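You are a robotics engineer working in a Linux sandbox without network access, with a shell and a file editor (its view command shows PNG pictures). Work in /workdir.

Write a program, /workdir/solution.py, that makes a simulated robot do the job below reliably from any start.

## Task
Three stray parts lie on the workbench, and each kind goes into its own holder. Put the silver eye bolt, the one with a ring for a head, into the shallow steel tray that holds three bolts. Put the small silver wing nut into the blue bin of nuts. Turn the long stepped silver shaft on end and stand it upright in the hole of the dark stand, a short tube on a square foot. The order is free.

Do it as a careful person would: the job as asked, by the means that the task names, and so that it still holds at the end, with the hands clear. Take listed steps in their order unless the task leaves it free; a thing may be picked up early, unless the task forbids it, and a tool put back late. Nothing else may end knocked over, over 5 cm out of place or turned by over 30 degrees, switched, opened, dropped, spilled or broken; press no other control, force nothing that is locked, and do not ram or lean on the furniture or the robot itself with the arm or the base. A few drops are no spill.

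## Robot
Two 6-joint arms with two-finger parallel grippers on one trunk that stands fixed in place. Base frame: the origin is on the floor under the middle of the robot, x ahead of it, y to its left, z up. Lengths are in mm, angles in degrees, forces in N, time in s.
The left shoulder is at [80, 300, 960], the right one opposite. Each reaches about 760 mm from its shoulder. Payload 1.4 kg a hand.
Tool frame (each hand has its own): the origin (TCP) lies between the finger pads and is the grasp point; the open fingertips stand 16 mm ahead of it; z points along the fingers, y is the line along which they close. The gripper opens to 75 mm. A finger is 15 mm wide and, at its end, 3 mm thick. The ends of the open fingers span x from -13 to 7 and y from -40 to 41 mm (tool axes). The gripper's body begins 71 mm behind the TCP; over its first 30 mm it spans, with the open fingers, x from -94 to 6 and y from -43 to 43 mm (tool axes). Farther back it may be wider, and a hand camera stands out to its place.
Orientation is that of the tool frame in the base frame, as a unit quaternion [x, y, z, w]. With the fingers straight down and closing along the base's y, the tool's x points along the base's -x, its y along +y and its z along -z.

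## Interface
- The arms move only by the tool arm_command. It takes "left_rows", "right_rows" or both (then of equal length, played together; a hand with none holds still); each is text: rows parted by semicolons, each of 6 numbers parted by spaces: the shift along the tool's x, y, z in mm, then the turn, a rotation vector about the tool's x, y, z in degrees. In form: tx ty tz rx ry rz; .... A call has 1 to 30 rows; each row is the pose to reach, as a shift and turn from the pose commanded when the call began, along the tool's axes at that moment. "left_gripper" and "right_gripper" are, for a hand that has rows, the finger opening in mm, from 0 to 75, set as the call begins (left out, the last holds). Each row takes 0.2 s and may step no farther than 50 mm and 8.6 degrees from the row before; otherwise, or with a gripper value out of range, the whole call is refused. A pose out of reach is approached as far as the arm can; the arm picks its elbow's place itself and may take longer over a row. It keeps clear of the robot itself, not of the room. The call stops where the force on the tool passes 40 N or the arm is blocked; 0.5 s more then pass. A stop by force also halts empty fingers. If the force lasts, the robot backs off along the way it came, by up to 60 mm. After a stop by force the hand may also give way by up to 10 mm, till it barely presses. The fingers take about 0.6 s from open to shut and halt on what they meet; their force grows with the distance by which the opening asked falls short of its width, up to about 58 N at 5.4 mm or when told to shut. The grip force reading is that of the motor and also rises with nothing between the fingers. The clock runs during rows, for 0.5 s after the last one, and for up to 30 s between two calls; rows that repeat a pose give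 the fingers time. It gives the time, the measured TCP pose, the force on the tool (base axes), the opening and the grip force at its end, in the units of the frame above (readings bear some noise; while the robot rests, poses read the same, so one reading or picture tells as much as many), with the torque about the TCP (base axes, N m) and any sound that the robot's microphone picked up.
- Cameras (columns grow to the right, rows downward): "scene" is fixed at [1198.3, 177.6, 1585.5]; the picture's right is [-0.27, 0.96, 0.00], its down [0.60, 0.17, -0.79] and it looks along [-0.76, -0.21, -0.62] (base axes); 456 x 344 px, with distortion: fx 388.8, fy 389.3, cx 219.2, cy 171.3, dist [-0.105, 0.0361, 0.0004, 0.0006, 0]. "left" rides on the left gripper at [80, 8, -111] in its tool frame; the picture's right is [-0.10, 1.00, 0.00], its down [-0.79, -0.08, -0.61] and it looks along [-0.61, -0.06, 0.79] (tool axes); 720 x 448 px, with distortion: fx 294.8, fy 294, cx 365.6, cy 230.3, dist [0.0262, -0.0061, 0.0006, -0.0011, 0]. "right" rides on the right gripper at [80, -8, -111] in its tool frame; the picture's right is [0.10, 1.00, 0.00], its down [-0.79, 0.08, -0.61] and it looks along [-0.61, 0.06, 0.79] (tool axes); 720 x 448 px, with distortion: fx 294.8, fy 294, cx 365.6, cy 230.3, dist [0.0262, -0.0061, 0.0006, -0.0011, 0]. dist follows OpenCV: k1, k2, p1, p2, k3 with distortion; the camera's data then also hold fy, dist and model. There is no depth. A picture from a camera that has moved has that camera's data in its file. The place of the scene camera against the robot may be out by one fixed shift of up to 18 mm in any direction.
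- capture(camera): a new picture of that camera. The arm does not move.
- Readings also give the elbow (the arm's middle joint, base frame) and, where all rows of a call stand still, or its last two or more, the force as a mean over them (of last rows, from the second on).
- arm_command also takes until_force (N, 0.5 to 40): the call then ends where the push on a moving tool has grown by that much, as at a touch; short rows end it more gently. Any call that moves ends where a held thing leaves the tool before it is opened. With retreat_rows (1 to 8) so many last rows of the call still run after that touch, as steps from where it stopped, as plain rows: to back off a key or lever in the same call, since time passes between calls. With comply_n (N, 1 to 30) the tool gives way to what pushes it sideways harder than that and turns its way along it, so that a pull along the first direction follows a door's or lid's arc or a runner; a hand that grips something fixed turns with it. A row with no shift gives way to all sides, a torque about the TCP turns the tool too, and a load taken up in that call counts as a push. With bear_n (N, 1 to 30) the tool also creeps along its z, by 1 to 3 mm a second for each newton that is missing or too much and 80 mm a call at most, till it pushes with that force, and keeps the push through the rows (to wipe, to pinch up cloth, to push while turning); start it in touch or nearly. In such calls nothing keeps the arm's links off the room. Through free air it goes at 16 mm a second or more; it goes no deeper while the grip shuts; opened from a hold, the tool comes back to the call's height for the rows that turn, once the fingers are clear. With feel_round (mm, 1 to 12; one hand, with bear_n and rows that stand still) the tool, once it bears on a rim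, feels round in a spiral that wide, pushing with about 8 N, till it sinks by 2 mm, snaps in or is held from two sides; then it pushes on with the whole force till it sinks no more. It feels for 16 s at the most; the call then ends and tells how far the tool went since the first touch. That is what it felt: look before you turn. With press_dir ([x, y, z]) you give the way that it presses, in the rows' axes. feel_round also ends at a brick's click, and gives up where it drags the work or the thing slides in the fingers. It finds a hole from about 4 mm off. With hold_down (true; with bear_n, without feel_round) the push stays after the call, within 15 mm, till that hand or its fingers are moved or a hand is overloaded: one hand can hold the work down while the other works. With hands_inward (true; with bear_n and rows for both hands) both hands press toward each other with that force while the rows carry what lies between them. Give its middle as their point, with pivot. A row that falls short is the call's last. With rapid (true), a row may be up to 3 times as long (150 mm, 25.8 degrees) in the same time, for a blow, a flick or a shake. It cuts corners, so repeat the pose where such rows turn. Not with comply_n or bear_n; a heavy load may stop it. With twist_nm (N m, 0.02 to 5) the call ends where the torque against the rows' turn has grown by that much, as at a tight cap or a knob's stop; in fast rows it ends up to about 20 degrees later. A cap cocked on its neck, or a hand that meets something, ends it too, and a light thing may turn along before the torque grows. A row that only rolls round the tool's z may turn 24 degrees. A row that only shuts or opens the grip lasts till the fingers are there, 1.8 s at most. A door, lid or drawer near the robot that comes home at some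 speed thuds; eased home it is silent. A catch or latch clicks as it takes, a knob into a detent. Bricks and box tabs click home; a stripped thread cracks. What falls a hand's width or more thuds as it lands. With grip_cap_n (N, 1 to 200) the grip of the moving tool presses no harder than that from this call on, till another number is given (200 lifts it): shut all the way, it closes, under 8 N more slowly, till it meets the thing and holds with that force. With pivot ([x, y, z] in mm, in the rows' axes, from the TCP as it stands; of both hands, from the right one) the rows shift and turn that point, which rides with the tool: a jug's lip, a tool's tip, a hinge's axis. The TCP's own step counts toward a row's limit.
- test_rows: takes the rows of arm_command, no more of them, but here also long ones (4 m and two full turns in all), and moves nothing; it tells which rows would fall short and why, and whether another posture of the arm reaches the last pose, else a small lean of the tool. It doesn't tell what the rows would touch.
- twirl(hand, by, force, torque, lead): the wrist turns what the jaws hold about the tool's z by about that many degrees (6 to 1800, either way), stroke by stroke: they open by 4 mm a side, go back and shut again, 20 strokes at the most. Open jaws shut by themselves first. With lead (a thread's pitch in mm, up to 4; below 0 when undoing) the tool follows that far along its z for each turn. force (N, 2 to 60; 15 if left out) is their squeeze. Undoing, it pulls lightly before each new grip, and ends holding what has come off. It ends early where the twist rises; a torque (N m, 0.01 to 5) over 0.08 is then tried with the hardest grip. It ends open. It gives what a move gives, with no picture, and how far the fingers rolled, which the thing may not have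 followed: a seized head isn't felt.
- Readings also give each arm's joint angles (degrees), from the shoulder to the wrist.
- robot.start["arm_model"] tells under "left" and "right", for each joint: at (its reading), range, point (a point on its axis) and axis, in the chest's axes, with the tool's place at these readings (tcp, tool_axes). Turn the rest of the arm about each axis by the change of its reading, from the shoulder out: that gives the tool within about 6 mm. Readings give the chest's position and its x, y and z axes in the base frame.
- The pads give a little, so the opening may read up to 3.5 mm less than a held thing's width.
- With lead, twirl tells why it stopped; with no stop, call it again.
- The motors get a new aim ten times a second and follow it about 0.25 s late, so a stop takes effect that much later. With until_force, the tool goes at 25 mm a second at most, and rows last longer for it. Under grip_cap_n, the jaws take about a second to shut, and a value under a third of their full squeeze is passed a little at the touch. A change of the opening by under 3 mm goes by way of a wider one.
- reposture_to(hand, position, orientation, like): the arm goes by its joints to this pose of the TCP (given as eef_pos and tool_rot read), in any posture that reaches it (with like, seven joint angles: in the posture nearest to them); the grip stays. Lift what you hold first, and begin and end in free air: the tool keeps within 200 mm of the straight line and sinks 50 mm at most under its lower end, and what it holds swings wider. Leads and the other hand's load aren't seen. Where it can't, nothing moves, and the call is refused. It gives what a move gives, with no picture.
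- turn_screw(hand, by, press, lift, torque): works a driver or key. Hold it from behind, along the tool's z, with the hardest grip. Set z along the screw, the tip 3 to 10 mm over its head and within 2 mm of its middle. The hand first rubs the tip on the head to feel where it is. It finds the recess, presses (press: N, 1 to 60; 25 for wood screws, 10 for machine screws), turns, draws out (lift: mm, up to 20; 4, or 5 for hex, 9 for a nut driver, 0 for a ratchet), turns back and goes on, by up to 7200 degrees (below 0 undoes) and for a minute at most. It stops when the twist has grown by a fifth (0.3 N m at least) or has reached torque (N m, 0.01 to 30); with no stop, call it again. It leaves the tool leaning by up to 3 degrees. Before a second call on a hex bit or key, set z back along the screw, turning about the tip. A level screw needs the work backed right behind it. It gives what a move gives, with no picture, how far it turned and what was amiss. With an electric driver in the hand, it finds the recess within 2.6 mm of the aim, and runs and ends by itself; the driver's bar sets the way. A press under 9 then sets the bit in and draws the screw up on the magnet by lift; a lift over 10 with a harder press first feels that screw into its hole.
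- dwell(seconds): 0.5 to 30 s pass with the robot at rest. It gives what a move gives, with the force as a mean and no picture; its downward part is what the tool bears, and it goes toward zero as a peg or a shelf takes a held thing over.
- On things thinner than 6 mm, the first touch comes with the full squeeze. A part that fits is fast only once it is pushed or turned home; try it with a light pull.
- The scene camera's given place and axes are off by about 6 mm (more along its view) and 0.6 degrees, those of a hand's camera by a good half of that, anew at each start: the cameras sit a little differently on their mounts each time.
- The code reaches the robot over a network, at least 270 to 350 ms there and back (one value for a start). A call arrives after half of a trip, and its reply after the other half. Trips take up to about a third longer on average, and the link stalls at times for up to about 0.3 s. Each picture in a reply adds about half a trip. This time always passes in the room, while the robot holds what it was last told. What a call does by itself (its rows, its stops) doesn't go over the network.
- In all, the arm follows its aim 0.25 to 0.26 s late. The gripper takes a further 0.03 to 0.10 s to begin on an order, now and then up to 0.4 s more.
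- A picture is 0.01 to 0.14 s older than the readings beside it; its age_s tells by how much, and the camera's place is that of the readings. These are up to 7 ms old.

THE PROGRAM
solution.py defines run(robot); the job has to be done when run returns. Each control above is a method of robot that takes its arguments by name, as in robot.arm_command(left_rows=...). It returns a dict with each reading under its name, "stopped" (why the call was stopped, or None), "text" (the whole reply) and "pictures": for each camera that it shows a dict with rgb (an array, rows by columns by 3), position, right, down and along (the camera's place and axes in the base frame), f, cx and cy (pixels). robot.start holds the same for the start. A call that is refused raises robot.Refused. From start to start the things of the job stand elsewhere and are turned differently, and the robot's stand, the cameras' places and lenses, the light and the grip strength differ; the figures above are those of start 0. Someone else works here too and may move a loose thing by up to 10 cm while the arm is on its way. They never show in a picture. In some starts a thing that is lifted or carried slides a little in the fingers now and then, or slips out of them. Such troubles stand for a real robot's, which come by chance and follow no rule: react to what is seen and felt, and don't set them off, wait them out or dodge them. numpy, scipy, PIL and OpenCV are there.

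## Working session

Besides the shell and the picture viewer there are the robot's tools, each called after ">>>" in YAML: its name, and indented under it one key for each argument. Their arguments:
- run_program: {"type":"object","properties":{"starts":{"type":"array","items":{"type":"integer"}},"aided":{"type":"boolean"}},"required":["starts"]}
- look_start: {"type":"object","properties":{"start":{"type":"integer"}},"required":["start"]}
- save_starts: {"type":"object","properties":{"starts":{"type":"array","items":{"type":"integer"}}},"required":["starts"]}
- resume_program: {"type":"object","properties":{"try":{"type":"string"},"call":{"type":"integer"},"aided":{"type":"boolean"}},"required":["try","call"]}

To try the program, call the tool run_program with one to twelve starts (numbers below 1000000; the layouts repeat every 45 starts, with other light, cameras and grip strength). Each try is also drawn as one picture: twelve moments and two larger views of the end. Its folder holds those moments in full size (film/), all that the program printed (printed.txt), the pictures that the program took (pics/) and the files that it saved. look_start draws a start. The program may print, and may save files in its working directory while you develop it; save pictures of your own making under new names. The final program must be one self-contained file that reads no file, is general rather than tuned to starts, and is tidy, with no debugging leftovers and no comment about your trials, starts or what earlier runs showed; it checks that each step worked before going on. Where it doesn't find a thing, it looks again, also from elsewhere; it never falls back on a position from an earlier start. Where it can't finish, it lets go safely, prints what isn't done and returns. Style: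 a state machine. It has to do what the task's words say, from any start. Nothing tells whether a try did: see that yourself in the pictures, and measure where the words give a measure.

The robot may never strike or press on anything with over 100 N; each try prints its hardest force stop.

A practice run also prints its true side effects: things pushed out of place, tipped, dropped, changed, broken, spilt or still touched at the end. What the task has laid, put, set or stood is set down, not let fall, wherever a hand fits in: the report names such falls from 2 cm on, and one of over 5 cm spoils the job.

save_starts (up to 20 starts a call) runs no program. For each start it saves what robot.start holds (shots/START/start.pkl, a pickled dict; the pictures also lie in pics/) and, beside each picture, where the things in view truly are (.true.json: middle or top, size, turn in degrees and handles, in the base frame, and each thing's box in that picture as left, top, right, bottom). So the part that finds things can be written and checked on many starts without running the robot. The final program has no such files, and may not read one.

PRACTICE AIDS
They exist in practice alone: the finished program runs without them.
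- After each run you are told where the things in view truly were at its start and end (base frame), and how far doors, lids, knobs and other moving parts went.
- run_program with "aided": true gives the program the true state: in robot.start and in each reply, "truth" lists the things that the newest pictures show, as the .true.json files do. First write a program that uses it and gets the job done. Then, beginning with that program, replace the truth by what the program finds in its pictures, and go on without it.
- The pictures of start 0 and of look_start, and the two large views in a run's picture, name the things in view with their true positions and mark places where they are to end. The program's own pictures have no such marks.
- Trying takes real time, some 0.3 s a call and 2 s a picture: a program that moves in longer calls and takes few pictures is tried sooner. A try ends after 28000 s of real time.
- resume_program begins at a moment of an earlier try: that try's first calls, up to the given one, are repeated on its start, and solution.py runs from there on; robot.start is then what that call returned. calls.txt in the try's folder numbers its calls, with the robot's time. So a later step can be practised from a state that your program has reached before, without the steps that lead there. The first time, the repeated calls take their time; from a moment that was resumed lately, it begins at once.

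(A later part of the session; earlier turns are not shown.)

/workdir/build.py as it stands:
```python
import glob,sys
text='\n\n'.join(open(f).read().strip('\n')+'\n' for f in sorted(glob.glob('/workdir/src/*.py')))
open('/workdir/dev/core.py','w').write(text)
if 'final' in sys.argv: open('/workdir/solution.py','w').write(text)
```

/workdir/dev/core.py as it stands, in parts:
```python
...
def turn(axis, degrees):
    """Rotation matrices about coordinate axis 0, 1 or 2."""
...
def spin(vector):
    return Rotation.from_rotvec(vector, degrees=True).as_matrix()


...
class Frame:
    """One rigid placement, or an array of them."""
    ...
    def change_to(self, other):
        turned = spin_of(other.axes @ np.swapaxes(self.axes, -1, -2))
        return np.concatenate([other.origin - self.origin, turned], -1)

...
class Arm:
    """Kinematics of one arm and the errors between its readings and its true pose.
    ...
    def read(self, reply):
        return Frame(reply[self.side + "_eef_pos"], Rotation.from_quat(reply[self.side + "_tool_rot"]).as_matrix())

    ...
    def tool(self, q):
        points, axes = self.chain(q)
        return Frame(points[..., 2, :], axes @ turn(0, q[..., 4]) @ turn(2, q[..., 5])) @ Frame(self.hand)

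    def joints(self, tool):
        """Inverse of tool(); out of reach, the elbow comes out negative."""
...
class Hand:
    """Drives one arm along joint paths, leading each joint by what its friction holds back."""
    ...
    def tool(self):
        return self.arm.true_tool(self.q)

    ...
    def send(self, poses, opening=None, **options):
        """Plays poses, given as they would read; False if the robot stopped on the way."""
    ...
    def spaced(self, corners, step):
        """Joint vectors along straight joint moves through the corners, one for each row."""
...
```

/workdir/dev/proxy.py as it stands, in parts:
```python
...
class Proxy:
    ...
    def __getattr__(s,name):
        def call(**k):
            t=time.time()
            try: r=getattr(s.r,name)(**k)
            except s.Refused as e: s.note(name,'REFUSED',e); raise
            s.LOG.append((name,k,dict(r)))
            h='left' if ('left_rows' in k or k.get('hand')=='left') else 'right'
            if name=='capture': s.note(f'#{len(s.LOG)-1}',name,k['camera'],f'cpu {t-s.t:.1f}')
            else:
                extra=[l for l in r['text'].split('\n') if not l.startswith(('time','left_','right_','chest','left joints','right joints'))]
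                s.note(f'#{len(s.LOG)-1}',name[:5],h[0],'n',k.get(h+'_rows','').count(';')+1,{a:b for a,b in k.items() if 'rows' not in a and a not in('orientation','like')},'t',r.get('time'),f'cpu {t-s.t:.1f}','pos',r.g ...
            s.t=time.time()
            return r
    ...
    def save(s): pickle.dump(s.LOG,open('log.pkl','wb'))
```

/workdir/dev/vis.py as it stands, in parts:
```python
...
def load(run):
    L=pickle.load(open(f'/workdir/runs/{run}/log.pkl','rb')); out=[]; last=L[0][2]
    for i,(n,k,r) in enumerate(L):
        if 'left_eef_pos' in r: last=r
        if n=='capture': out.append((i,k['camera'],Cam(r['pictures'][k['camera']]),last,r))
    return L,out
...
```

View /tmp/m.png

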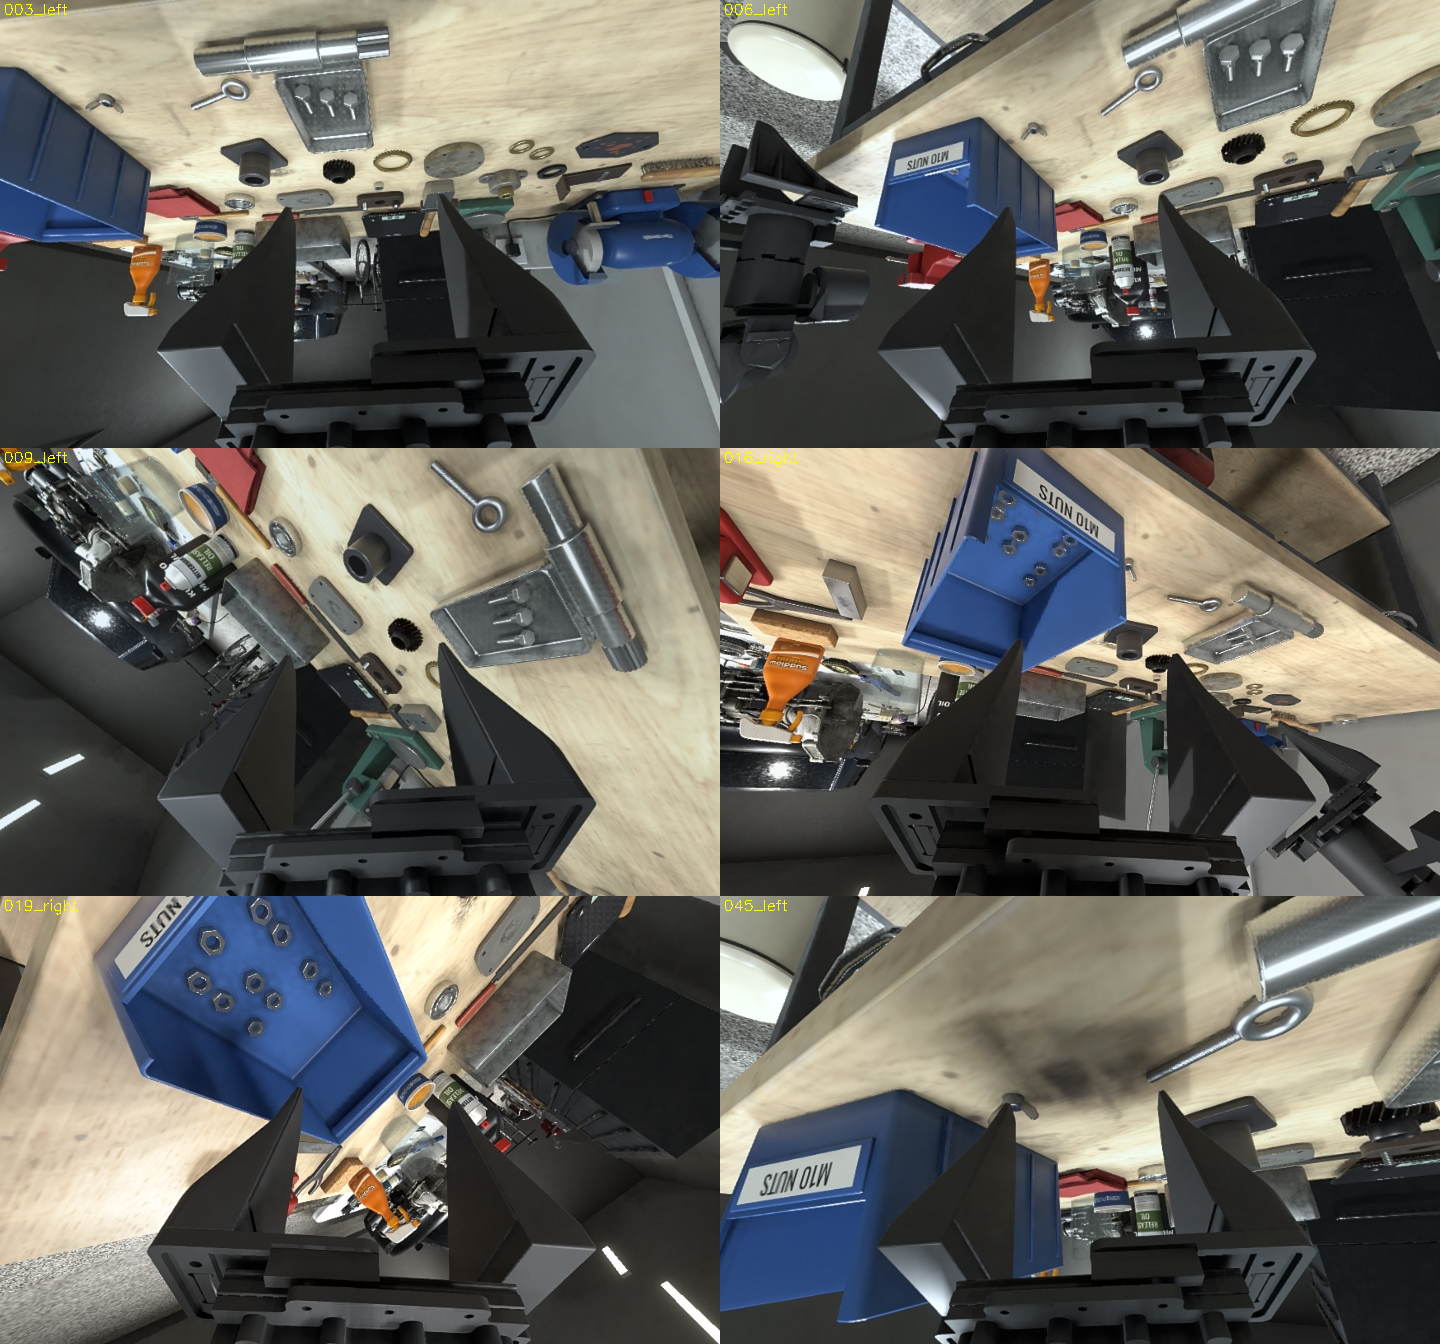

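```bash
cd /workdir; cat > /tmp/a.py <<'E'
import sys,pickle; sys.path.insert(0,'/workdir/dev')
from core import *
np.set_printoptions(precision=2,suppress=True,linewidth=200)
L=pickle.load(open('runs/006_start0/log.pkl','rb')); st=L[0][2]
arm=Arm(st,'left'); print(L[30][2]['text']); print(L[39+0][2].get('text'))
def jac(q):
    T=arm.tool(q); return np.array([T.change_to(arm.tool(q+d))*1e3 for d in np.eye(6)*1e-3])*np.r_[[180/np.pi/1000]*3,1,1,1]
cmd=arm.read(st); K=np.array([80,80,80,10,10,10])*np.pi/180
for i,(n,k,r) in enumerate(L[:39]):
    if 'left_rows' in k:
        row=np.array(k['left_rows'].split(';')[-1].split(),float); cmd=cmd@Frame(row[:3],spin(row[3:]))
    elif i: continue
    q=arm.joints(arm.read(r)); ja=np.array(r['left_joint angles'])[[0,1,3,4,5,6]]
    tau=jac(q)@np.r_[r['left_wrist_force'],r['left_torque']]
    print(i,'q-ja',q-ja,'cmd-q',arm.joints(cmd)-q,'tau/K',-tau/K, 'STOP' if r.get('stopped') else '')
    if r.get('stopped'): cmd=arm.read(r)
E
python /tmp/a.py
```

```text
time: 58.0
left_eef_pos: [534.2, 60.2, 957.0]
left_tool_rot: [0.215, 0.929, -0.066, 0.294]
left_wrist_force: [5.5, -3.1, 1.4]
left_torque: [0.0, 0.05, -0.02]
left_gripper_width: 74.9
left_grasp_force: 0.1
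left_joint angles: [26.9, 36.6, 0.0, 65.6, 42.8, 90.6, 0.7]
left_elbow: [219.3, 218.7, 1175.4]
right_eef_pos: [398.6, -298.3, 1084.6]
right_tool_rot: [0.001, 0.962, 0.008, 0.273]
right_wrist_force: [-0.3, -0.1, 0.8]
right_torque: [0.0, -0.01, 0.01]
right_gripper_width: 75.0
right_grasp_force: 0.1
right_joint angles: [-0.2, -1.4, 0.0, 84.6, 65.1, 89.0, 0.1]
right_elbow: [76.3, -299.6, 1225.4]
left joints allow a turn about the tool's z of: [120.0, -120.0]
chest position: [-0.1, 0.1, 960.1]
chest axes: [[1.0, 0.0, 0.0], [0.0, 1.0, 0.0], [0.0, 0.0, 1.0]]
time: 70.6
left_eef_pos: [555.9, 61.0, 880.5]
left_tool_rot: [0.214, 0.949, -0.05, 0.226]
left_wrist_force: [-9.1, 4.4, -1.3]
left_torque: [0.01, -0.09, 0.07]
left_gripper_width: 29.9
left_grasp_force: 0.0
left_joint angles: [25.8, 52.4, 0.0, 52.9, 47.9, 90.3, 0.3]
left_elbow: [265.6, 199.1, 1120.8]
right_eef_pos: [398.6, -298.1, 1084.6]
right_tool_rot: [0.001, 0.962, 0.008, 0.273]
right_wrist_force: [0.3, 0.5, 0.1]
right_torque: [-0.01, 0.01, 0.02]
right_gripper_width: 75.0
right_grasp_force: 0.0
right_joint angles: [-0.2, -1.4, 0.0, 84.7, 65.0, 89.0, 0.1]
right_elbow: [76.3, -299.6, 1225.4]
left joints allow a turn about the tool's z of: [120.0, -120.0]
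chest position: [-0.1, 0.1, 960.1]
chest axes: [[1.0, 0.0, 0.0], [0.0, 1.0, 0.0], [0.0, 0.0, 1.0]]
stopped in row 2 (left hand): the force on the tool changed by as much as was asked; the commanded pose now lies on the row's line, as far along as the tool got
0 q-ja [ -0.63  -0.04 -13.75  13.68 -90.74   0.54] cmd-q [0. 0. 0. 0. 0. 0.] tau/K [-0.11 -0.14 -0.19 -0.76  0.47 -0.18] 
1 q-ja [ -0.91  -0.01 -13.67  13.65 -90.54   0.48] cmd-q [-0.1  -0.73 -0.96  0.82  0.04 -0.02] tau/K [-0.08 -0.35 -0.23  0.76  0.4   0.03] 
2 q-ja [ -0.22  -0.12 -13.66  13.63 -90.02  -0.76] cmd-q [ 0.36 -0.16 -1.4   0.34  0.21 -0.01] tau/K [ 0.05 -0.15  0.17  1.78  0.03  0.14] 
4 q-ja [-48.24   0.06 -13.79  13.7  -91.01  -0.7 ] cmd-q [ 0.01  0.25 -0.98  0.91 -0.21  0.  ] tau/K [-0.08 -0.23 -0.51 -2.97  0.16 -0.25] 
6 q-ja [ -25.09    0.04  -13.9    13.88  -83.53 -131.6 ] cmd-q [ 0.36  0.68 -0.71  0.37  0.69 -0.37] tau/K [ 0.07 -0.32 -0.46 -2.45  0.26 -0.62] 
16 q-ja [-57.4   -0.08 -13.61  13.6  -89.74  -0.92] cmd-q [-0.25  1.   -1.26  0.89 -0.52  0.12] tau/K [ -0.22  -0.8   -1.57 -10.63   0.36  -0.27] 
17 q-ja [-56.59   0.01 -13.87  13.76 -91.91  -2.05] cmd-q [ 0.63  1.69 -2.27  0.61 -0.03 -0.08] tau/K [ 0.14 -0.74 -1.11 -7.5  -0.65 -0.1 ] 
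18 q-ja [-55.17   0.15 -14.05  13.96 -90.78  -1.1 ] cmd-q [ 0.4   1.24 -1.3   0.13  0.36  0.58] tau/K [ 0.23  0.51  0.44  1.76 -0.35  0.16] 
19 q-ja [-55.62  -0.08 -13.63  13.68 -91.16  -0.6 ] cmd-q [ 0.01  0.13 -1.65  1.02 -0.13  0.26] tau/K [ 0.11 -0.51 -0.04  2.54 -0.67  0.17] 
20 q-ja [-55.6   -0.02 -13.61  13.69 -91.03  -1.4 ] cmd-q [ 0.05  0.36 -1.73  0.71  0.07 -0.3 ] tau/K [-0.05 -0.1  -0.3  -2.71  0.28 -0.26] 
22 q-ja [-55.63   0.19 -14.17  13.95 -91.06  -1.97] cmd-q [ 0.08  0.15 -1.26  0.45  0.11 -0.02] tau/K [ 0.06 -0.11 -0.1  -0.4  -0.15 -0.02] 
23 q-ja [-55.26  -0.08 -13.62  13.6  -90.46  -0.38] cmd-q [ 0.37  0.93 -0.43  0.13  0.33  0.33] tau/K [-0.16  0.11 -0.15 -2.35  0.5   0.11] 
24 q-ja [-55.59   0.15 -13.97  13.89 -91.09  -1.38] cmd-q [ 0.12  0.96 -0.75  0.22 -0.09 -0.14] tau/K [ 0.09 -0.2  -0.64 -5.73 -0.51 -0.02] 
25 q-ja [-55.56   0.09 -13.87  13.77 -91.07  -1.45] cmd-q [ 0.46 -0.4   5.14 -5.86  0.66  0.78] tau/K [ 0.13  0.13  0.5   4.66 -0.37 -0.13] STOP
26 q-ja [-55.6    0.07 -13.76  13.7  -91.04  -1.38] cmd-q [ 0.04  0.02 -0.2   0.07 -0.03 -0.07] tau/K [-0.37 -0.39 -0.62 -4.31  1.16 -0.48] 
27 q-ja [-55.55   0.18 -14.03  13.88 -90.95  -1.34] cmd-q [-0.01  0.16 -0.62  0.24 -0.12 -0.11] tau/K [-0.21 -0.68 -0.94 -6.17  0.49 -0.39] 
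28 q-ja [-55.48   0.12 -13.9   13.85 -91.07  -1.47] cmd-q [ 0.02  0.6  -1.04  0.48  0.    0.02] tau/K [-0.03  0.34  0.26  0.87 -0.09 -0.29] 
29 q-ja [-57.47  -0.03 -13.67  13.66 -90.39  -0.81] cmd-q [-0.24 -1.57  1.43 -0.45  0.12  0.28] tau/K [-0.2   0.52  1.19  8.73  0.46  0.14] 
30 q-ja [-53.91  -0.03 -13.72  13.68 -91.36  -1.41] cmd-q [ 0.27 -1.51  1.55 -1.11  0.01  0.02] tau/K [ 0.12  0.5   1.3   8.58 -0.45  0.07] 
31 q-ja [-51.58  -0.02 -13.8   13.8  -89.84  -0.42] cmd-q [ 0.09  0.49  0.05 -0.49  0.15  0.21] tau/K [  0.46  -0.97  -1.67 -10.6   -0.95   0.32] 
32 q-ja [-52.     0.19 -14.09  14.02 -90.18  -1.46] cmd-q [-0.27 -0.12  1.35 -1.26 -0.66 -0.2 ] tau/K [ -0.06  -0.88  -1.99 -14.07   0.17  -0.09] 
33 q-ja [-52.    -0.01 -13.78  13.68 -91.23  -0.91] cmd-q [-0.01 -1.42  0.84 -0.73 -0.37  0.36] tau/K [-0.41  0.1   1.07  8.97  0.74 -0.36] 
34 q-ja [-51.65   0.05 -13.75  13.71 -90.58  -0.94] cmd-q [ 0.06 -1.18  0.29 -0.41  0.1  -0.19] tau/K [ 0.09  0.47  1.54 11.74 -0.03  0.09] 
36 q-ja [-51.64   0.05 -13.95  13.91 -90.32  -0.94] cmd-q [ 0.06 -0.78  0.19 -0.31 -0.05 -0.18] tau/K [-0.14  0.2   0.45  3.13  0.39 -0.05] 
37 q-ja [-52.19   0.04 -13.7   13.63 -91.56  -1.36] cmd-q [-0.19  1.18 -0.59  0.26 -0.12 -0.19] tau/K [-0.12  0.42  0.1  -1.02  0.3  -0.33] 
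38 q-ja [-51.78   0.02 -13.77  13.7  -90.6   -0.77] cmd-q [ 0.15  0.76 -0.4   0.16  0.42  0.35] tau/K [ 0.44 -0.37 -1.11 -8.58 -0.91  0.49] 
```

```bash
cd /workdir; cat > solution.py <<'E'
import sys; sys.path.insert(0,'/workdir/dev')
from core import *
from proxy import Proxy
def aim(h,x,y,z,tilt,roll,az=None):
    az=np.degrees(np.arctan2(y-h.arm.base[1],x-h.arm.base[0])) if az is None else az
    return Frame((x,y,z),turn(2,az)@turn(1,180-tilt)@turn(2,roll))
def run(robot):
    P=Proxy(robot)
    try: go(P)
    finally: P.save()
def go(P):
    h=Hand(P,'left'); A=h.arm; out=open('id.txt','w')
    def rec(tag):
        ja=np.array(h.reply['left_joint angles'])[[0,1,3,4,5,6]]*(-1,1,1,1,-1,-1)+(0,0,-13.8,13.8,90,0)
        c=A.joints(h.command)
        with np.printoptions(precision=2,suppress=True,linewidth=200,formatter={'float':'{:6.2f}'.format}):
            print(f'{tag:8s}',h.reply['time'],'cmd',c,'c-ja',c-ja,'c-q',c-h.q,'F',h.force,file=out,flush=True)
    def cmd(*qs): h.send(A.tool(np.array(qs)))
    def path(q,step=30): 
        r=h.spaced([A.joints(h.command),q],step)
        for i in range(0,len(r),28): cmd(*r[i:i+28])
    def rep(T):
        h.reply=P.reposture_to(hand='left',position=list(T.origin),orientation=list(Rotation.from_matrix(T.axes).as_quat())); h.command=T; rec('rep')
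    def dw(n,s=0.5):
        for k in range(n): h.reply=P.dwell(seconds=s); rec('dwell')
    rec('start'); dw(2)
    T=Frame(h.tool.origin+(-40,0,110),h.tool.axes@turn(1,-6)); path(A.joints(T)); rec('up'); dw(3)
    T0=aim(h,560,300,1000,38,0); rep(T0); dw(4); dw(1,5); q0=A.joints(T0)
    cmd(q0); rec('same'); dw(1)
    for j,s in ((1,.25),(2,.25),(3,.2),(0,.15),(4,.2)):
        q=q0.copy()
        for d in [1]*6+[-1]*11+[1]*5:
            q[j]+=d*s; cmd(q,q); rec(f'j{j} {d}')
    for k in range(3):
        path(A.joints(aim(h,440,130,1080,34,-70))); rec('far'); dw(1)
        path(q0); rec('back'); dw(2)
    rep(T0); dw(2)
    F=np.array([0.2,0.6,0.4,0.35,0.27,0.33])
    for k in range(4):
        path(q0+np.random.randn(6)*3); rec('away')
        path(q0); rec('back')
        cmd(*[q0+F*a for a in (2,2,-1.7,-1.7,1.4,1.4,-1.1,-1.1,.8,.8,-.5,-.5,0)]); rec('dither'); dw(1)
E
python build.py
```

```text
(no output)
```

>>> run_program:
  starts: [0]

```text
start 0: the program ran to its end; ended at 218 s after 158 calls; force stops 0; side effects: none; picture: runs/007_start0/film.png
truly, at the start (base frame, mm): eye bolt middle [588.0, 118.0, 864.0], turned -73.0 degrees; bolt tray middle [620.0, 250.0, 874.0], turned 0.0 degrees; wing nut middle [577.0, -14.0, 870.0], turned 73.0 degrees; parts bin middle [623.0, -147.0, 922.0], turned -101.0 degrees; layshaft middle [529.0, 230.0, 876.0], turned -94.0 degrees; shaft stand middle [726.0, 101.0, 884.0], turned -78.0 degrees; nut middle [558.0, -172.0, 868.0], turned -55.0 degrees; flange bolt middle [601.0, 223.0, 872.0], turned 0.0 degrees; flange bolt middle [611.0, 250.0, 872.0], turned 0.0 degrees; nut middle [583.0, -177.0, 868.0], turned 14.0 degrees; flange bolt middle [621.0, 277.0, 872.0], turned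 0.0 degrees; nut middle [552.0, -138.0, 868.0], turned -78.0 degrees; nut middle [599.0, -147.0, 868.0], turned -9.0 degrees; nut middle [625.0, -187.0, 868.0], turned 83.0 degrees; nut middle [626.0, -153.0, 868.0], turned 60.0 degrees; synchro ring middle [785.0, 330.0, 864.0], turned -90.0 degrees
truly, at the end (base frame, mm): eye bolt middle [588.0, 118.0, 864.0], turned -73.0 degrees; bolt tray middle [620.0, 250.0, 874.0], turned 0.0 degrees; wing nut middle [577.0, -14.0, 870.0], turned 73.0 degrees; parts bin middle [623.0, -147.0, 922.0], turned -101.0 degrees; layshaft middle [529.0, 230.0, 876.0], turned -94.0 degrees; shaft stand middle [726.0, 101.0, 884.0], turned -78.0 degrees; flange bolt middle [621.0, 277.0, 872.0], turned 0.0 degrees; flange bolt middle [611.0, 250.0, 872.0], turned 0.0 degrees; flange bolt middle [601.0, 223.0, 872.0], turned 0.0 degrees; nut middle [558.0, -172.0, 868.0], turned -55.0 degrees; nut middle [583.0, -177.0, 868.0], turned 14.0 degrees; nut middle [552.0, -138.0, 868.0], turned -78.0 degrees; nut middle [599.0, -147.0, 868.0], turned -9.0 degrees; nut middle [625.0, -187.0, 868.0], turned 83.0 degrees; synchro ring middle [785.0, 330.0, 864.0], turned -90.0 degrees; nut middle [626.0, -153.0, 868.0], turned 60.0 degrees
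truly, parts that move: right workbench drawer slides from 0 (shut) to 565 (open) mm: 0 at the start, 0 to 0 on the way, 0 at the end
```

```bash
cd /workdir; cut -c1-220 runs/007_start0/id.txt | awk '{$3="";$4="";print}' | sed 's/  */ /g' | python -c "
import sys,re
for l in open('/workdir/runs/007_start0/id.txt'):
    m=re.findall(r'\[(.*?)\]',l); f=lambda s:' '.join('%5.2f'%float(x) for x in s.split())
    print(l[:8],f(m[1]),'|',' '.join('%5.1f'%float(x) for x in m[3].split()))
"
```

```text
start    -0.03 -0.04  0.05 -0.12  0.06 -0.06 |  -0.5   0.5  -0.4
dwell     0.07 -0.04  0.05 -0.12  0.06 -0.06 |   0.2   0.2   0.2
dwell     0.07 -0.04  0.05 -0.12  0.06 -0.06 |  -1.5   0.4   0.1
up       -0.09 -0.71 -0.73  0.73 -0.02 -0.09 |   3.3  -0.8   1.2
dwell    -0.09 -0.71 -0.73  0.73  0.08 -0.09 |   0.7  -0.5  -2.0
dwell    -0.09 -0.71 -0.73  0.73  0.08 -0.09 |   2.0   0.0  -1.1
dwell    -0.09 -0.71 -0.73  0.73  0.08 -0.09 |   0.5  -0.3  -0.7
rep       0.19  0.29  0.24 -0.72  0.10 -0.20 |  -8.7  -0.9  -3.2
dwell     0.19  0.29  0.34 -0.62  0.10 -0.20 |  -6.0   0.1  -1.8
dwell     0.19  0.29  0.34 -0.62  0.10 -0.20 |  -4.9  -0.4  -1.3
dwell     0.19  0.29  0.34 -0.62  0.10 -0.20 |  -4.9  -0.3  -1.1
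dwell     0.19  0.29  0.34 -0.62  0.10 -0.20 |  -5.3  -1.2  -2.0
dwell     0.19  0.29  0.34 -0.42  0.20 -0.20 |  -1.3  -0.8   1.2
same      0.19  0.29  0.34 -0.42  0.20 -0.20 |  -1.6   0.3   0.1
dwell     0.19  0.29  0.34 -0.42  0.20 -0.20 |  -1.0   0.1   0.6
j1 1      0.19  0.54 -0.06 -0.02  0.10 -0.20 |  -3.0  -0.6   0.2
j1 1      0.09  0.79 -0.06 -0.02  0.10 -0.20 |  -0.9  -0.6   1.9
j1 1      0.09  0.74 -0.16 -0.02  0.10 -0.20 |  -1.6   0.1   0.3
j1 1      0.09  0.99 -0.36  0.08  0.10 -0.20 |   1.7  -1.2   2.3
j1 1      0.09  0.64 -0.36  0.08  0.10 -0.20 |  -3.9  -0.9  -1.0
j1 1      0.09  0.89 -0.36  0.08  0.10 -0.20 |  -0.2   0.2   0.7
j1 -1    -0.01  0.54 -0.26  0.08  0.10 -0.20 |  -5.2  -0.2  -1.6
j1 -1    -0.01  0.19  0.04 -0.12  0.10 -0.20 |  -5.5  -0.8  -2.0
j1 -1     0.09 -0.06  0.04 -0.02  0.10 -0.20 |  -0.5   0.9   0.1
j1 -1     0.09 -0.31  0.04 -0.02  0.10 -0.20 |   0.0  -0.7  -0.3
j1 -1    -0.01 -0.36 -0.46  0.48 -0.10 -0.20 |   4.1   0.1   0.4
j1 -1    -0.01 -0.61 -0.36  0.38 -0.10 -0.20 |   1.6  -1.0  -0.5
j1 -1     0.09 -0.76 -0.36 -0.02 -0.00 -0.20 |   4.0  -0.4  -1.3
j1 -1    -0.01 -1.01 -0.26 -0.02 -0.10 -0.20 |   0.3  -0.5  -2.2
j1 -1     0.09 -0.66 -0.26 -0.02 -0.00 -0.20 |   2.5  -0.2  -0.6
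j1 -1    -0.01 -0.81 -0.26 -0.02 -0.00 -0.20 |   0.6   0.0  -1.4
j1 -1    -0.01 -0.36 -0.56  0.38 -0.00 -0.20 |   2.6  -0.7   0.2
j1 1      0.09 -0.21 -0.46  0.28 -0.00 -0.20 |   2.4   0.5   1.1
j1 1     -0.01  0.04 -0.46  0.08 -0.00 -0.20 |  -1.1  -0.8  -1.9
j1 1      0.09  0.29 -0.46  0.08 -0.00 -0.20 |  -1.7  -0.1   0.1
j1 1      0.09  0.54 -0.46  0.28 -0.00 -0.20 |  -7.1   0.5  -3.5
j1 1     -0.01  0.79 -0.46  0.28 -0.00 -0.20 |  -3.6  -0.4  -0.8
j2 1     -0.01  0.49 -0.01 -0.22 -0.10 -0.20 |  -1.8  -1.1   0.0
j2 1     -0.01  0.49  0.14 -0.12 -0.10 -0.20 |   1.0   0.3   1.9
j2 1     -0.01  0.49 -0.61  0.18 -0.00 -0.20 |  -2.0  -0.5  -0.2
j2 1     -0.01  0.49 -0.36  0.18 -0.10 -0.20 |  -0.2   0.1   1.1
j2 1     -0.01  0.49 -0.21  0.18 -0.10 -0.20 |   1.0   0.0   1.2
j2 1     -0.01  0.49 -0.46  0.28 -0.10 -0.20 |  -3.3  -1.2  -1.5
j2 -1     0.09  0.49 -0.61  0.18 -0.00 -0.20 |  -5.3   0.1  -2.9
j2 -1    -0.01  0.39 -0.36  0.08 -0.00 -0.20 |  -4.8  -0.1  -2.3
j2 -1    -0.01  0.39 -0.61  0.18 -0.00 -0.20 |  -3.7   0.0  -1.1
j2 -1     0.09  0.49 -0.36 -0.12 -0.00 -0.20 |   2.6   0.7   0.9
j2 -1     0.09  0.39 -0.61  0.28 -0.00 -0.20 |   0.8  -0.6  -0.3
j2 -1     0.09  0.39 -0.86  0.28 -0.00 -0.20 |  -2.1  -0.5   0.0
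j2 -1     0.09  0.39 -0.71  0.28 -0.00 -0.20 |  -0.8  -0.5  -1.0
j2 -1     0.09  0.39 -0.76  0.18 -0.00 -0.20 |  -4.1   0.2  -2.3
j2 -1     0.09  0.39 -1.01  0.18 -0.00 -0.20 |  -1.8   0.1  -1.5
j2 -1    -0.01  0.39 -0.76  0.08 -0.20 -0.20 |  -2.0  -0.3   0.1
j2 -1     0.09  0.39 -0.91  0.08 -0.10 -0.20 |  -2.1   0.3  -1.0
j2 1      0.09  0.39 -0.76  0.38 -0.10 -0.20 |   3.1  -0.4   1.6
j2 1     -0.01  0.39 -0.91  0.48 -0.10 -0.00 |  -2.5   0.6  -1.3
j2 1     -0.01  0.49 -0.76  0.58 -0.10 -0.00 |   6.0  -0.4   2.4
j2 1     -0.01  0.39 -0.41  0.28 -0.10 -0.00 |  -0.1  -0.2   0.0
j2 1     -0.01  0.39 -0.26  0.28 -0.10 -0.00 |   0.2  -0.3   1.2
j3 1     -0.01  0.39 -0.16  0.48 -0.10 -0.00 |   0.4   0.6   0.8
j3 1      0.09  0.39 -0.16 -0.02 -0.00 -0.00 |  -2.7   0.3  -1.3
j3 1     -0.01  0.39 -0.26  0.28 -0.00 -0.00 |   0.0   0.1   1.2
j3 1     -0.01  0.39 -0.26  0.48 -0.00 -0.00 |   1.1  -0.1   0.1
j3 1     -0.11  0.39 -0.46  0.58 -0.20 -0.00 |  -0.9  -0.7  -0.2
j3 1     -0.11  0.39 -0.46  0.78 -0.10 -0.00 |   1.1  -0.5   0.6
j3 -1    -0.11  0.39 -0.46  0.58 -0.10 -0.00 |   0.2  -0.3   0.8
j3 -1    -0.11  0.39 -0.46  0.28 -0.10 -0.00 |  -2.7  -0.6  -1.3
j3 -1    -0.01  0.39 -0.46  0.18 -0.10 -0.00 |  -2.9  -0.1  -1.1
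j3 -1    -0.01  0.39 -0.46 -0.02 -0.10 -0.00 |  -1.1   0.4  -0.8
j3 -1     0.09  0.49 -0.76  0.48 -0.00 -0.00 |   5.2   0.5   2.8
j3 -1     0.09  0.39 -0.76  0.28 -0.10 -0.00 |   0.7   0.6   0.8
j3 -1     0.09  0.39 -0.66 -0.02 -0.10 -0.00 |  -2.2  -0.2  -0.8
j3 -1    -0.01  0.39 -0.66 -0.02 -0.10 -0.00 |  -5.9   0.2  -2.4
j3 -1     0.09  0.39 -0.56 -0.22 -0.00 -0.00 |  -1.7   0.4   0.5
j3 -1     0.09  0.39 -0.56 -0.42 -0.10 -0.00 |  -4.9   0.2  -2.2
j3 -1     0.19  0.39 -0.66  0.28 -0.00 -0.00 |  -4.9  -0.6  -2.5
j3 1     -0.01  0.39 -0.66  0.48 -0.10 -0.00 |   1.3   0.6   1.0
j3 1     -0.01  0.39 -0.66  0.38 -0.10 -0.00 |  -2.3   0.8  -2.0
j3 1     -0.01  0.39 -0.66  0.58 -0.10 -0.00 |  -1.9   1.0  -1.0
j3 1     -0.01  0.39 -0.66  0.28 -0.10 -0.00 |  -3.7   0.2  -1.2
j3 1     -0.01  0.39 -0.66  0.58 -0.10 -0.00 |  -1.8   0.8  -0.8
j0 1      0.04  0.39 -0.66  0.58 -0.10 -0.00 |   0.3  -1.0   0.0
j0 1      0.09  0.39 -0.66  0.58 -0.10 -0.00 |   1.9  -0.9   1.4
j0 1      0.24  0.39 -0.66  0.58 -0.00  0.10 |   2.1  -0.4  -0.1
j0 1      0.19  0.39 -0.76  0.58 -0.00  0.10 |   2.6  -0.2   1.6
j0 1      0.14  0.39 -0.76  0.58 -0.00  0.10 |   1.2  -0.6   0.7
j0 1      0.09  0.39 -0.76  0.58 -0.00 -0.00 |   3.4  -0.1   2.1
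j0 -1     0.04  0.39 -0.76  0.58 -0.00 -0.00 |   1.3  -0.3   1.5
j0 -1    -0.01  0.39 -0.66  0.58 -0.00 -0.00 |  -1.6  -1.1  -0.2
j0 -1    -0.16  0.39 -0.76  0.58 -0.00 -0.00 |   0.3  -0.2   0.2
j0 -1    -0.21  0.39 -0.76  0.58 -0.00  0.10 |   3.1   0.0   2.0
j0 -1    -0.26  0.39 -0.96  0.58 -0.00 -0.00 |   3.7  -0.4   2.3
j0 -1    -0.21  0.39 -0.96  0.58 -0.00 -0.00 |   1.5   0.0   0.7
j0 -1    -0.26  0.39 -0.96  0.58 -0.10 -0.10 |  -1.0   0.5  -0.5
j0 -1    -0.31  0.39 -0.96  0.58 -0.10 -0.10 |   0.5   0.2  -0.2
j0 -1    -0.36  0.39 -0.86  0.58 -0.00 -0.10 |  -5.1   1.1  -2.6
j0 -1    -0.31  0.39 -0.86  0.58 -0.10 -0.10 |  -1.6  -0.2  -0.8
j0 -1    -0.36  0.39 -0.86  0.58 -0.10 -0.10 |  -1.1  -0.3  -1.3
j0 1     -0.21  0.39 -0.86  0.58 -0.10 -0.10 |  -1.8   0.0  -1.5
j0 1     -0.26  0.39 -0.86  0.58 -0.10 -0.10 |   2.3  -1.5  -0.5
j0 1     -0.11  0.39 -0.86  0.48 -0.10 -0.10 |  -4.1  -0.6  -2.0
j0 1     -0.06  0.39 -0.86  0.58 -0.10 -0.10 |  -2.2   0.0  -1.4
j0 1      0.09  0.39 -0.86  0.58 -0.10 -0.20 |  -2.3  -0.7  -0.3
j4 1      0.09  0.39 -0.76  0.48  0.10 -0.10 |  -4.7  -1.1  -2.5
j4 1      0.09  0.39 -0.76  0.48  0.30 -0.10 |  -4.3  -0.2  -2.8
j4 1      0.09  0.39 -0.76  0.48  0.30 -0.10 |  -1.8  -0.5  -1.4
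j4 1      0.09  0.39 -0.86  0.58  0.50 -0.10 |   0.3   0.2   0.1
j4 1      0.09  0.39 -0.46 -0.02  0.20 -0.10 |   3.0  -0.7   1.7
j4 1      0.09  0.39 -0.46 -0.02  0.30 -0.10 |   1.8  -0.9   0.3
j4 -1     0.09  0.39 -0.46 -0.02  0.10 -0.10 |   0.6  -0.8   1.3
j4 -1     0.09  0.39 -0.46 -0.02 -0.10 -0.10 |  -0.8  -0.1   0.5
j4 -1     0.09  0.29 -0.36 -0.02 -0.10 -0.10 |  -4.2  -0.2  -1.6
j4 -1    -0.01  0.29 -0.36 -0.02 -0.30 -0.10 |  -3.6  -0.7  -0.8
j4 -1     0.09  0.39 -0.36 -0.02 -0.10 -0.10 |   1.2   0.2   0.0
j4 -1    -0.01  0.29 -0.36 -0.02 -0.30 -0.10 |  -3.2  -0.9  -1.9
j4 -1    -0.01  0.39 -0.36 -0.02 -0.50 -0.10 |  -1.8  -0.3  -0.8
j4 -1     0.09  0.39 -0.36 -0.02 -0.30 -0.10 |  -2.6  -0.8  -0.1
j4 -1    -0.01  0.29 -0.36 -0.02 -0.50 -0.10 |  -2.1  -0.3  -1.5
j4 -1    -0.01  0.29 -0.36 -0.02 -0.40 -0.10 |  -1.3  -1.0  -0.8
j4 -1    -0.01  0.29 -0.36 -0.02 -0.60 -0.10 |  -1.8   0.1  -1.3
j4 1     -0.01  0.29 -0.36 -0.02 -0.40 -0.10 |  -0.9  -0.9  -0.8
j4 1      0.09  0.29 -0.26 -0.02 -0.20 -0.10 |  -2.7   0.1  -0.2
j4 1     -0.01  0.29 -0.36 -0.02 -0.00 -0.10 |  -1.2  -0.5  -0.5
j4 1     -0.01  0.29 -0.36 -0.02  0.20 -0.10 |  -0.4   0.3  -0.4
j4 1     -0.01  0.39 -0.36  0.18  0.10 -0.10 |   1.4   0.8   1.4
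far       0.10  0.05 -0.68  0.73  0.31  0.02 |   6.4  -1.9   4.0
dwell     0.10  0.05 -0.68  0.73  0.31  0.02 |   2.9  -1.3   1.4
back      0.29  0.19 -0.26 -0.32 -0.10  0.30 |  -3.0  -1.1  -0.8
dwell     0.29  0.09 -0.16 -0.42 -0.10  0.30 |  -5.0  -1.3  -2.2
dwell     0.29  0.09 -0.06 -0.32 -0.10  0.30 |  -4.1  -0.6  -2.1
far      -0.40 -0.25 -0.18  0.93  0.21 -0.58 |   4.5  -1.0   2.7
dwell    -0.40 -0.25 -0.18  0.93  0.21 -0.48 |   4.0  -0.4   1.8
back      0.19  0.79 -1.16 -0.32 -0.10  0.50 | -10.3  -0.6  -4.9
dwell     0.19  0.79 -1.16 -0.32 -0.00  0.50 |  -4.4   0.0  -2.2
dwell     0.19  0.79 -1.06 -0.32 -0.00  0.50 |  -5.2  -0.6  -2.4
far      -0.20 -0.45  0.52  0.13  0.41 -0.38 |   2.9   0.5   0.6
dwell    -0.20 -0.45  0.52  0.03  0.41 -0.38 |   2.9  -0.1   2.0
back      0.09  1.29 -1.16 -0.72 -0.40  0.10 |  -7.9  -1.0  -4.1
dwell     0.09  1.29 -1.16 -0.62 -0.30  0.10 |  -5.6  -0.2  -1.6
dwell     0.09  1.29 -1.16 -0.62 -0.30  0.10 |  -5.4  -0.5  -1.6
rep       0.09  0.59 -0.46 -0.62 -0.30  0.10 |  -5.6   0.9  -2.7
dwell     0.09  0.59 -0.46 -0.62 -0.30  0.10 |  -4.6   0.2  -2.6
dwell     0.09  0.59 -0.46 -0.62 -0.30  0.10 |  -6.0   0.1  -1.7
away     -0.44  0.93 -0.68 -0.35 -0.55 -0.51 |  -5.7   1.3  -1.9
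back      0.19 -0.41 -0.16  0.48  0.40  0.20 |  -3.2  -0.7  -1.3
dither   -0.11 -0.11 -0.36  0.08 -0.10 -0.10 |  -0.8  -0.9  -0.6
dwell    -0.11 -0.11 -0.36  0.08 -0.10 -0.10 |   0.0   0.4   0.4
away     -0.12 -0.94 -0.37 -0.67  0.60  0.34 |  -1.5  -0.2  -2.4
back      0.19  0.39  0.14  0.68 -0.10 -0.40 |   3.8  -0.8   2.5
dither   -0.01 -0.31 -0.36  0.08 -0.00 -0.00 |  -0.1  -0.2   0.3
dwell    -0.11 -0.31 -0.36  0.08 -0.00 -0.00 |   2.7   0.6   1.5
away     -0.24  0.70  0.53 -0.41 -0.12 -0.18 |  -4.3   0.8   0.5
back      0.19 -1.11  0.14 -0.32  0.30  0.10 |   3.3  -0.6  -1.4
dither   -0.01 -0.01  0.24 -0.42 -0.00  0.20 |   4.9   0.9   2.0
dwell    -0.01 -0.01  0.24 -0.42 -0.00  0.20 |   5.2   0.0   1.8
away     -0.17  0.06  0.34 -0.51 -0.11  0.25 |  -1.6  -0.6   0.4
back      0.09 -0.01  0.04  0.48  0.50 -0.40 |   2.6   0.6   0.9
dither   -0.11 -0.01 -0.36  0.08 -0.20 -0.00 |   6.4  -0.3   3.4
dwell    -0.11 -0.01 -0.36  0.08 -0.20 -0.00 |   4.2  -0.6   1.9
```

```bash
cd /workdir; cat > /tmp/a.py <<'E'
import sys,pickle; sys.path.insert(0,'/workdir/dev')
from core import *
np.set_printoptions(precision=2,suppress=True,linewidth=200,formatter={'float':'{:5.2f}'.format})
for run,n0,n1 in (('006',0,66),('007',122,160)):
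  L=pickle.load(open(f'runs/{run}_start0/log.pkl','rb')); st=L[0][2]
  arm=Arm(st,'left'); c1=c2=prev=arm.read(st)
  for i,(n,k,r) in enumerate(L[:n1]):
    if 'left_rows' in k:
        row=np.array(k['left_rows'].split(';')[-1].split(),float); c1=c1@Frame(row[:3],spin(row[3:]))
        c2=Frame(c2.origin+prev.axes@row[:3],prev.axes@spin(row[3:])@prev.axes.T@c2.axes)
    elif n=='reposture_to': c1=c2=Frame(k['position'],Rotation.from_quat(k['orientation']).as_matrix())
    elif n!='dwell': continue
    prev=arm.read(r)
    ja=np.array(r['left_joint angles'])[[0,1,3,4,5,6]]*(-1,1,1,1,-1,-1)+(0,0,-13.8,13.8,90,0)
    if i>=n0 and n!='dwell': print(i,n[:3],'H1',arm.joints(c1)-ja,'H2',arm.joints(c2)-ja, 'STOP' if r.get('stopped') else '')
    if r.get('stopped'): c1=c2=arm.read(r)
E
python /tmp/a.py
```

```text
1 arm H1 [-0.01 -0.74 -0.83  0.66  0.11  0.07] H2 [-0.01 -0.74 -0.83  0.66  0.11  0.07] 
2 arm H1 [ 0.34 -0.28 -1.26  0.17  0.19  0.03] H2 [ 0.32 -0.10 -1.14 -0.13  0.12  0.05] 
4 arm H1 [-0.03  0.32 -0.98  0.81 -0.22 -0.09] H2 [ 0.20  0.15 -0.35  0.31  0.27 -0.11] 
6 arm H1 [ 0.27  0.72 -0.81  0.45  0.56 -0.37] H2 [ 0.45  0.44  0.18 -0.48  1.12 -0.51] 
16 arm H1 [-0.25  0.92 -1.06  0.69 -0.45  0.20] H2 [-0.12  1.87 -2.09  1.48 -0.87 -0.18] 
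17 arm H1 [ 0.64  1.70 -2.34  0.56 -0.14 -0.14] H2 [ 0.72  3.39 -4.88  2.15 -0.51 -0.53] 
18 arm H1 [ 0.43  1.39 -1.55  0.29  0.39  0.48] H2 [ 0.49  3.17 -4.29  1.98  0.02  0.08] 
19 arm H1 [-0.01  0.04 -1.48  0.91 -0.10  0.26] H2 [ 0.06  1.72 -3.98  2.47 -0.46 -0.15] 
20 arm H1 [ 0.05  0.34 -1.53  0.60  0.05 -0.29] H2 [ 0.12  2.14 -4.26  2.29 -0.32 -0.70] 
22 arm H1 [ 0.05  0.34 -1.63  0.60  0.05  0.01] H2 [ 0.12  2.14 -4.36  2.29 -0.32 -0.40] 
23 arm H1 [ 0.30  0.85 -0.25 -0.07  0.28  0.35] H2 [ 0.37  2.66 -3.03  1.65 -0.10 -0.06] 
24 arm H1 [ 0.12  1.10 -0.92  0.31  0.03 -0.11] H2 [ 0.20  2.88 -3.63  1.99 -0.33 -0.53] 
25 arm H1 [ 0.50 -0.31  5.07 -5.89  0.59  0.74] H2 [ 0.57  1.30  2.69 -4.37  0.22  0.32] STOP
26 arm H1 [ 0.04  0.09 -0.17 -0.03 -0.07 -0.05] H2 [ 0.04  0.09 -0.17 -0.03 -0.07 -0.05] 
27 arm H1 [ 0.04  0.34 -0.84  0.32 -0.07 -0.05] H2 [ 0.04  0.34 -0.85  0.32 -0.07 -0.05] 
28 arm H1 [-0.06  0.72 -1.13  0.53 -0.07 -0.05] H2 [-0.06  0.72 -1.14  0.53 -0.07 -0.05] 
29 arm H1 [-0.31 -1.60  1.56 -0.59  0.12  0.27] H2 [-0.31 -1.62  1.60 -0.60  0.12  0.27] 
30 arm H1 [ 0.16 -1.54  1.63 -1.23 -0.15  0.01] H2 [ 0.16 -1.62  1.86 -1.38 -0.31  0.10] 
31 arm H1 [ 0.11  0.47  0.06 -0.49  0.10  0.18] H2 [ 0.09  0.02  1.06 -1.03 -0.09  0.27] 
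32 arm H1 [-0.27  0.08  1.06 -1.04 -0.64 -0.26] H2 [-0.29 -0.37  2.06 -1.58 -0.83 -0.17] 
33 arm H1 [-0.02 -1.43  0.86 -0.85 -0.40  0.45] H2 [-0.03 -1.87  1.83 -1.40 -0.59  0.54] 
34 arm H1 [ 0.01 -1.13  0.34 -0.50  0.13 -0.13] H2 [ 0.00 -1.51  1.23 -1.01 -0.08 -0.05] 
36 arm H1 [ 0.01 -0.73  0.04 -0.20  0.03 -0.13] H2 [ 0.00 -1.11  0.93 -0.71 -0.18 -0.05] 
37 arm H1 [-0.18  1.22 -0.48  0.09 -0.08 -0.15] H2 [-0.19  0.66  0.75 -0.58 -0.30 -0.06] 
38 arm H1 [ 0.17  0.78 -0.36  0.06  0.42  0.39] H2 [ 0.16  0.22  0.86 -0.62  0.19  0.48] 
39 arm H1 [-0.26  0.82  6.80 -7.76  0.43 -0.45] H2 [-0.26  0.45  7.69 -8.30  0.21 -0.34] STOP
40 arm H1 [ 0.00  0.12 -0.27  0.19  0.02 -0.02] H2 [ 0.00  0.12 -0.27  0.19  0.02 -0.02] 
41 arm H1 [ 0.00 -0.02 -0.20  0.17  0.02 -0.02] H2 [ 0.00 -0.03 -0.19  0.17  0.02 -0.02] 
42 arm H1 [ 0.00 -0.19  0.06  0.01  0.02 -0.02] H2 [ 0.00 -0.19  0.06  0.01  0.02 -0.02] 
43 arm H1 [-0.56 -0.50 -0.24  0.42 -0.50 -0.31] H2 [-0.56 -0.45 -0.33  0.46 -0.50 -0.31] 
44 arm H1 [-0.22  1.42 -2.37  0.39 -1.12 -0.16] H2 [-0.23  1.48 -2.32  0.30 -1.17 -0.17] 
45 arm H1 [ 0.13  2.16 -2.99  1.47 -0.95  0.14] H2 [ 0.02  1.95 -2.37  1.06 -1.07  0.17] 
46 arm H1 [ 0.23  1.06 -1.40  0.52 -0.29 -0.38] H2 [ 0.11  0.92 -0.92  0.20 -0.40 -0.33] 
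47 arm H1 [ 0.14 -0.22 -1.89  0.79 -0.37  0.29] H2 [ 0.03 -0.38 -1.39  0.46 -0.47  0.33] 
48 arm H1 [-0.07 -0.63 -0.98  0.34 -0.32 -0.00] H2 [-0.17 -0.68 -0.68  0.11 -0.42  0.03] 
50 arm H1 [-0.07 -0.53 -1.08  0.34 -0.42  0.10] H2 [-0.17 -0.58 -0.78  0.11 -0.52  0.13] 
51 arm H1 [-0.02  1.63 -2.05  1.11 -0.36 -0.00] H2 [-0.13  1.19 -0.99  0.51 -0.45  0.03] 
52 arm H1 [ 0.16  1.65 -2.70  1.66 -0.63 -0.30] H2 [ 0.05  1.26 -1.73  1.11 -0.70 -0.27] 
53 arm H1 [-0.25  2.03  3.01 -4.77 -0.65  0.72] H2 [-0.38  1.83  3.58 -5.15 -0.74  0.74] STOP
54 arm H1 [-0.05  0.27 -0.38  0.25  0.02  0.01] H2 [-0.05  0.27 -0.38  0.25  0.02  0.01] 
55 arm H1 [-0.05 -0.10 -0.15  0.25  0.02  0.01] H2 [-0.05 -0.10 -0.15  0.25  0.02  0.01] 
56 arm H1 [-0.05  0.04 -0.26  0.53  0.02  0.01] H2 [-0.05  0.04 -0.26  0.53  0.02  0.01] 
57 arm H1 [-0.04 -0.89 -0.30 -0.50  0.03  0.25] H2 [-0.04 -0.98 -0.12 -0.58  0.02  0.25] 
58 arm H1 [-0.10 -0.27 -0.89  0.89 -0.10 -0.44] H2 [-0.98  2.17 -6.55  6.04 -2.24 -1.28] 
60 arm H1 [ 0.12  1.95 -2.75  1.61  0.40  0.23] H2 [-0.73  6.36 -12.48  8.78 -1.71 -0.51] 
62 arm H1 [ 0.08  1.21 -0.07  0.02  0.17 -0.18] H2 [-0.72  4.17 -6.98  5.82 -1.91 -0.87] 
63 arm H1 [-0.12 -0.26  0.45 -0.11 -0.26  0.06] H2 [-0.94  2.50 -6.03  5.46 -2.38 -0.69] 
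64 arm H1 [-0.02  0.04 -0.15  1.19 -0.26  0.06] H2 [-0.84  2.80 -6.63  6.76 -2.38 -0.69] 
65 arm H1 [-0.35 -0.67  1.01  3.55  0.03 -0.50] H2 [-1.20  1.39 -3.94  8.33 -2.05 -1.28] 
122 arm H1 [-0.01  0.29 -0.37 -0.02 -0.00 -0.10] H2 [-0.02  0.39 -0.50  0.01  0.00 -0.10] 
123 arm H1 [-0.01  0.29 -0.37 -0.02  0.20 -0.10] H2 [-0.02  0.39 -0.50  0.01  0.20 -0.10] 
124 arm H1 [-0.01  0.39 -0.37  0.18  0.10 -0.10] H2 [-0.02  0.50 -0.50  0.21  0.10 -0.10] 
125 arm H1 [ 0.10  0.06 -0.69  0.73  0.31  0.02] H2 [ 0.07  0.04 -0.48  0.44  0.28 -0.00] 
127 arm H1 [ 0.29  0.19 -0.27 -0.32 -0.10  0.30] H2 [ 0.31  0.40 -0.73  0.05 -0.14  0.33] 
130 arm H1 [-0.40 -0.24 -0.19  0.93  0.21 -0.58] H2 [-0.30  0.45 -1.69  2.14  0.17 -0.53] 
132 arm H1 [ 0.19  0.79 -1.17 -0.32 -0.10  0.50] H2 [-0.01  1.35 -2.95  0.95 -1.15  0.18] 
135 arm H1 [-0.20 -0.44  0.51  0.13  0.41 -0.38] H2 [-0.18  1.61 -3.98  3.67 -0.23 -0.56] 
137 arm H1 [ 0.09  1.29 -1.17 -0.72 -0.40  0.10] H2 [-0.24  2.48 -4.87  1.90 -2.18 -0.44] 
140 rep H1 [ 0.09  0.59 -0.46 -0.62 -0.30  0.10] H2 [ 0.09  0.59 -0.46 -0.62 -0.30  0.10] 
143 arm H1 [-0.44  0.93 -0.67 -0.35 -0.55 -0.51] H2 [-0.47  0.89 -0.58 -0.40 -0.59 -0.53] 
144 arm H1 [ 0.19 -0.41 -0.16  0.48  0.40  0.20] H2 [ 0.17 -0.45 -0.06  0.42  0.36  0.20] 
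145 arm H1 [-0.11 -0.11 -0.36  0.08 -0.10 -0.10] H2 [-0.13 -0.15 -0.26  0.02 -0.14 -0.10] 
147 arm H1 [-0.12 -0.94 -0.37 -0.67  0.60  0.34] H2 [-0.12 -0.95 -0.28 -0.73  0.60  0.31] 
148 arm H1 [ 0.19  0.39  0.14  0.68 -0.10 -0.40] H2 [ 0.12  0.10  0.53  0.57 -0.27 -0.33] 
149 arm H1 [-0.01 -0.31 -0.36  0.08 -0.00 -0.00] H2 [-0.08 -0.60  0.03 -0.03 -0.17  0.07] 
151 arm H1 [-0.24  0.70  0.53 -0.41 -0.12 -0.18] H2 [-0.31  0.33  1.05 -0.55 -0.29 -0.10] 
152 arm H1 [ 0.19 -1.11  0.14 -0.32  0.30  0.10] H2 [ 0.11 -1.61  0.82 -0.51  0.13  0.21] 
153 arm H1 [-0.01 -0.01  0.24 -0.42 -0.00  0.20] H2 [-0.09 -0.51  0.92 -0.61 -0.17  0.31] 
155 arm H1 [-0.17  0.06  0.34 -0.51 -0.11  0.25] H2 [-0.25 -0.42  0.99 -0.70 -0.29  0.36] 
156 arm H1 [ 0.09 -0.01  0.04  0.48  0.50 -0.40] H2 [ 0.01 -0.53  0.76  0.27  0.34 -0.29] 
157 arm H1 [-0.11 -0.01 -0.36  0.08 -0.20 -0.00] H2 [-0.19 -0.53  0.36 -0.13 -0.36  0.11] 
```

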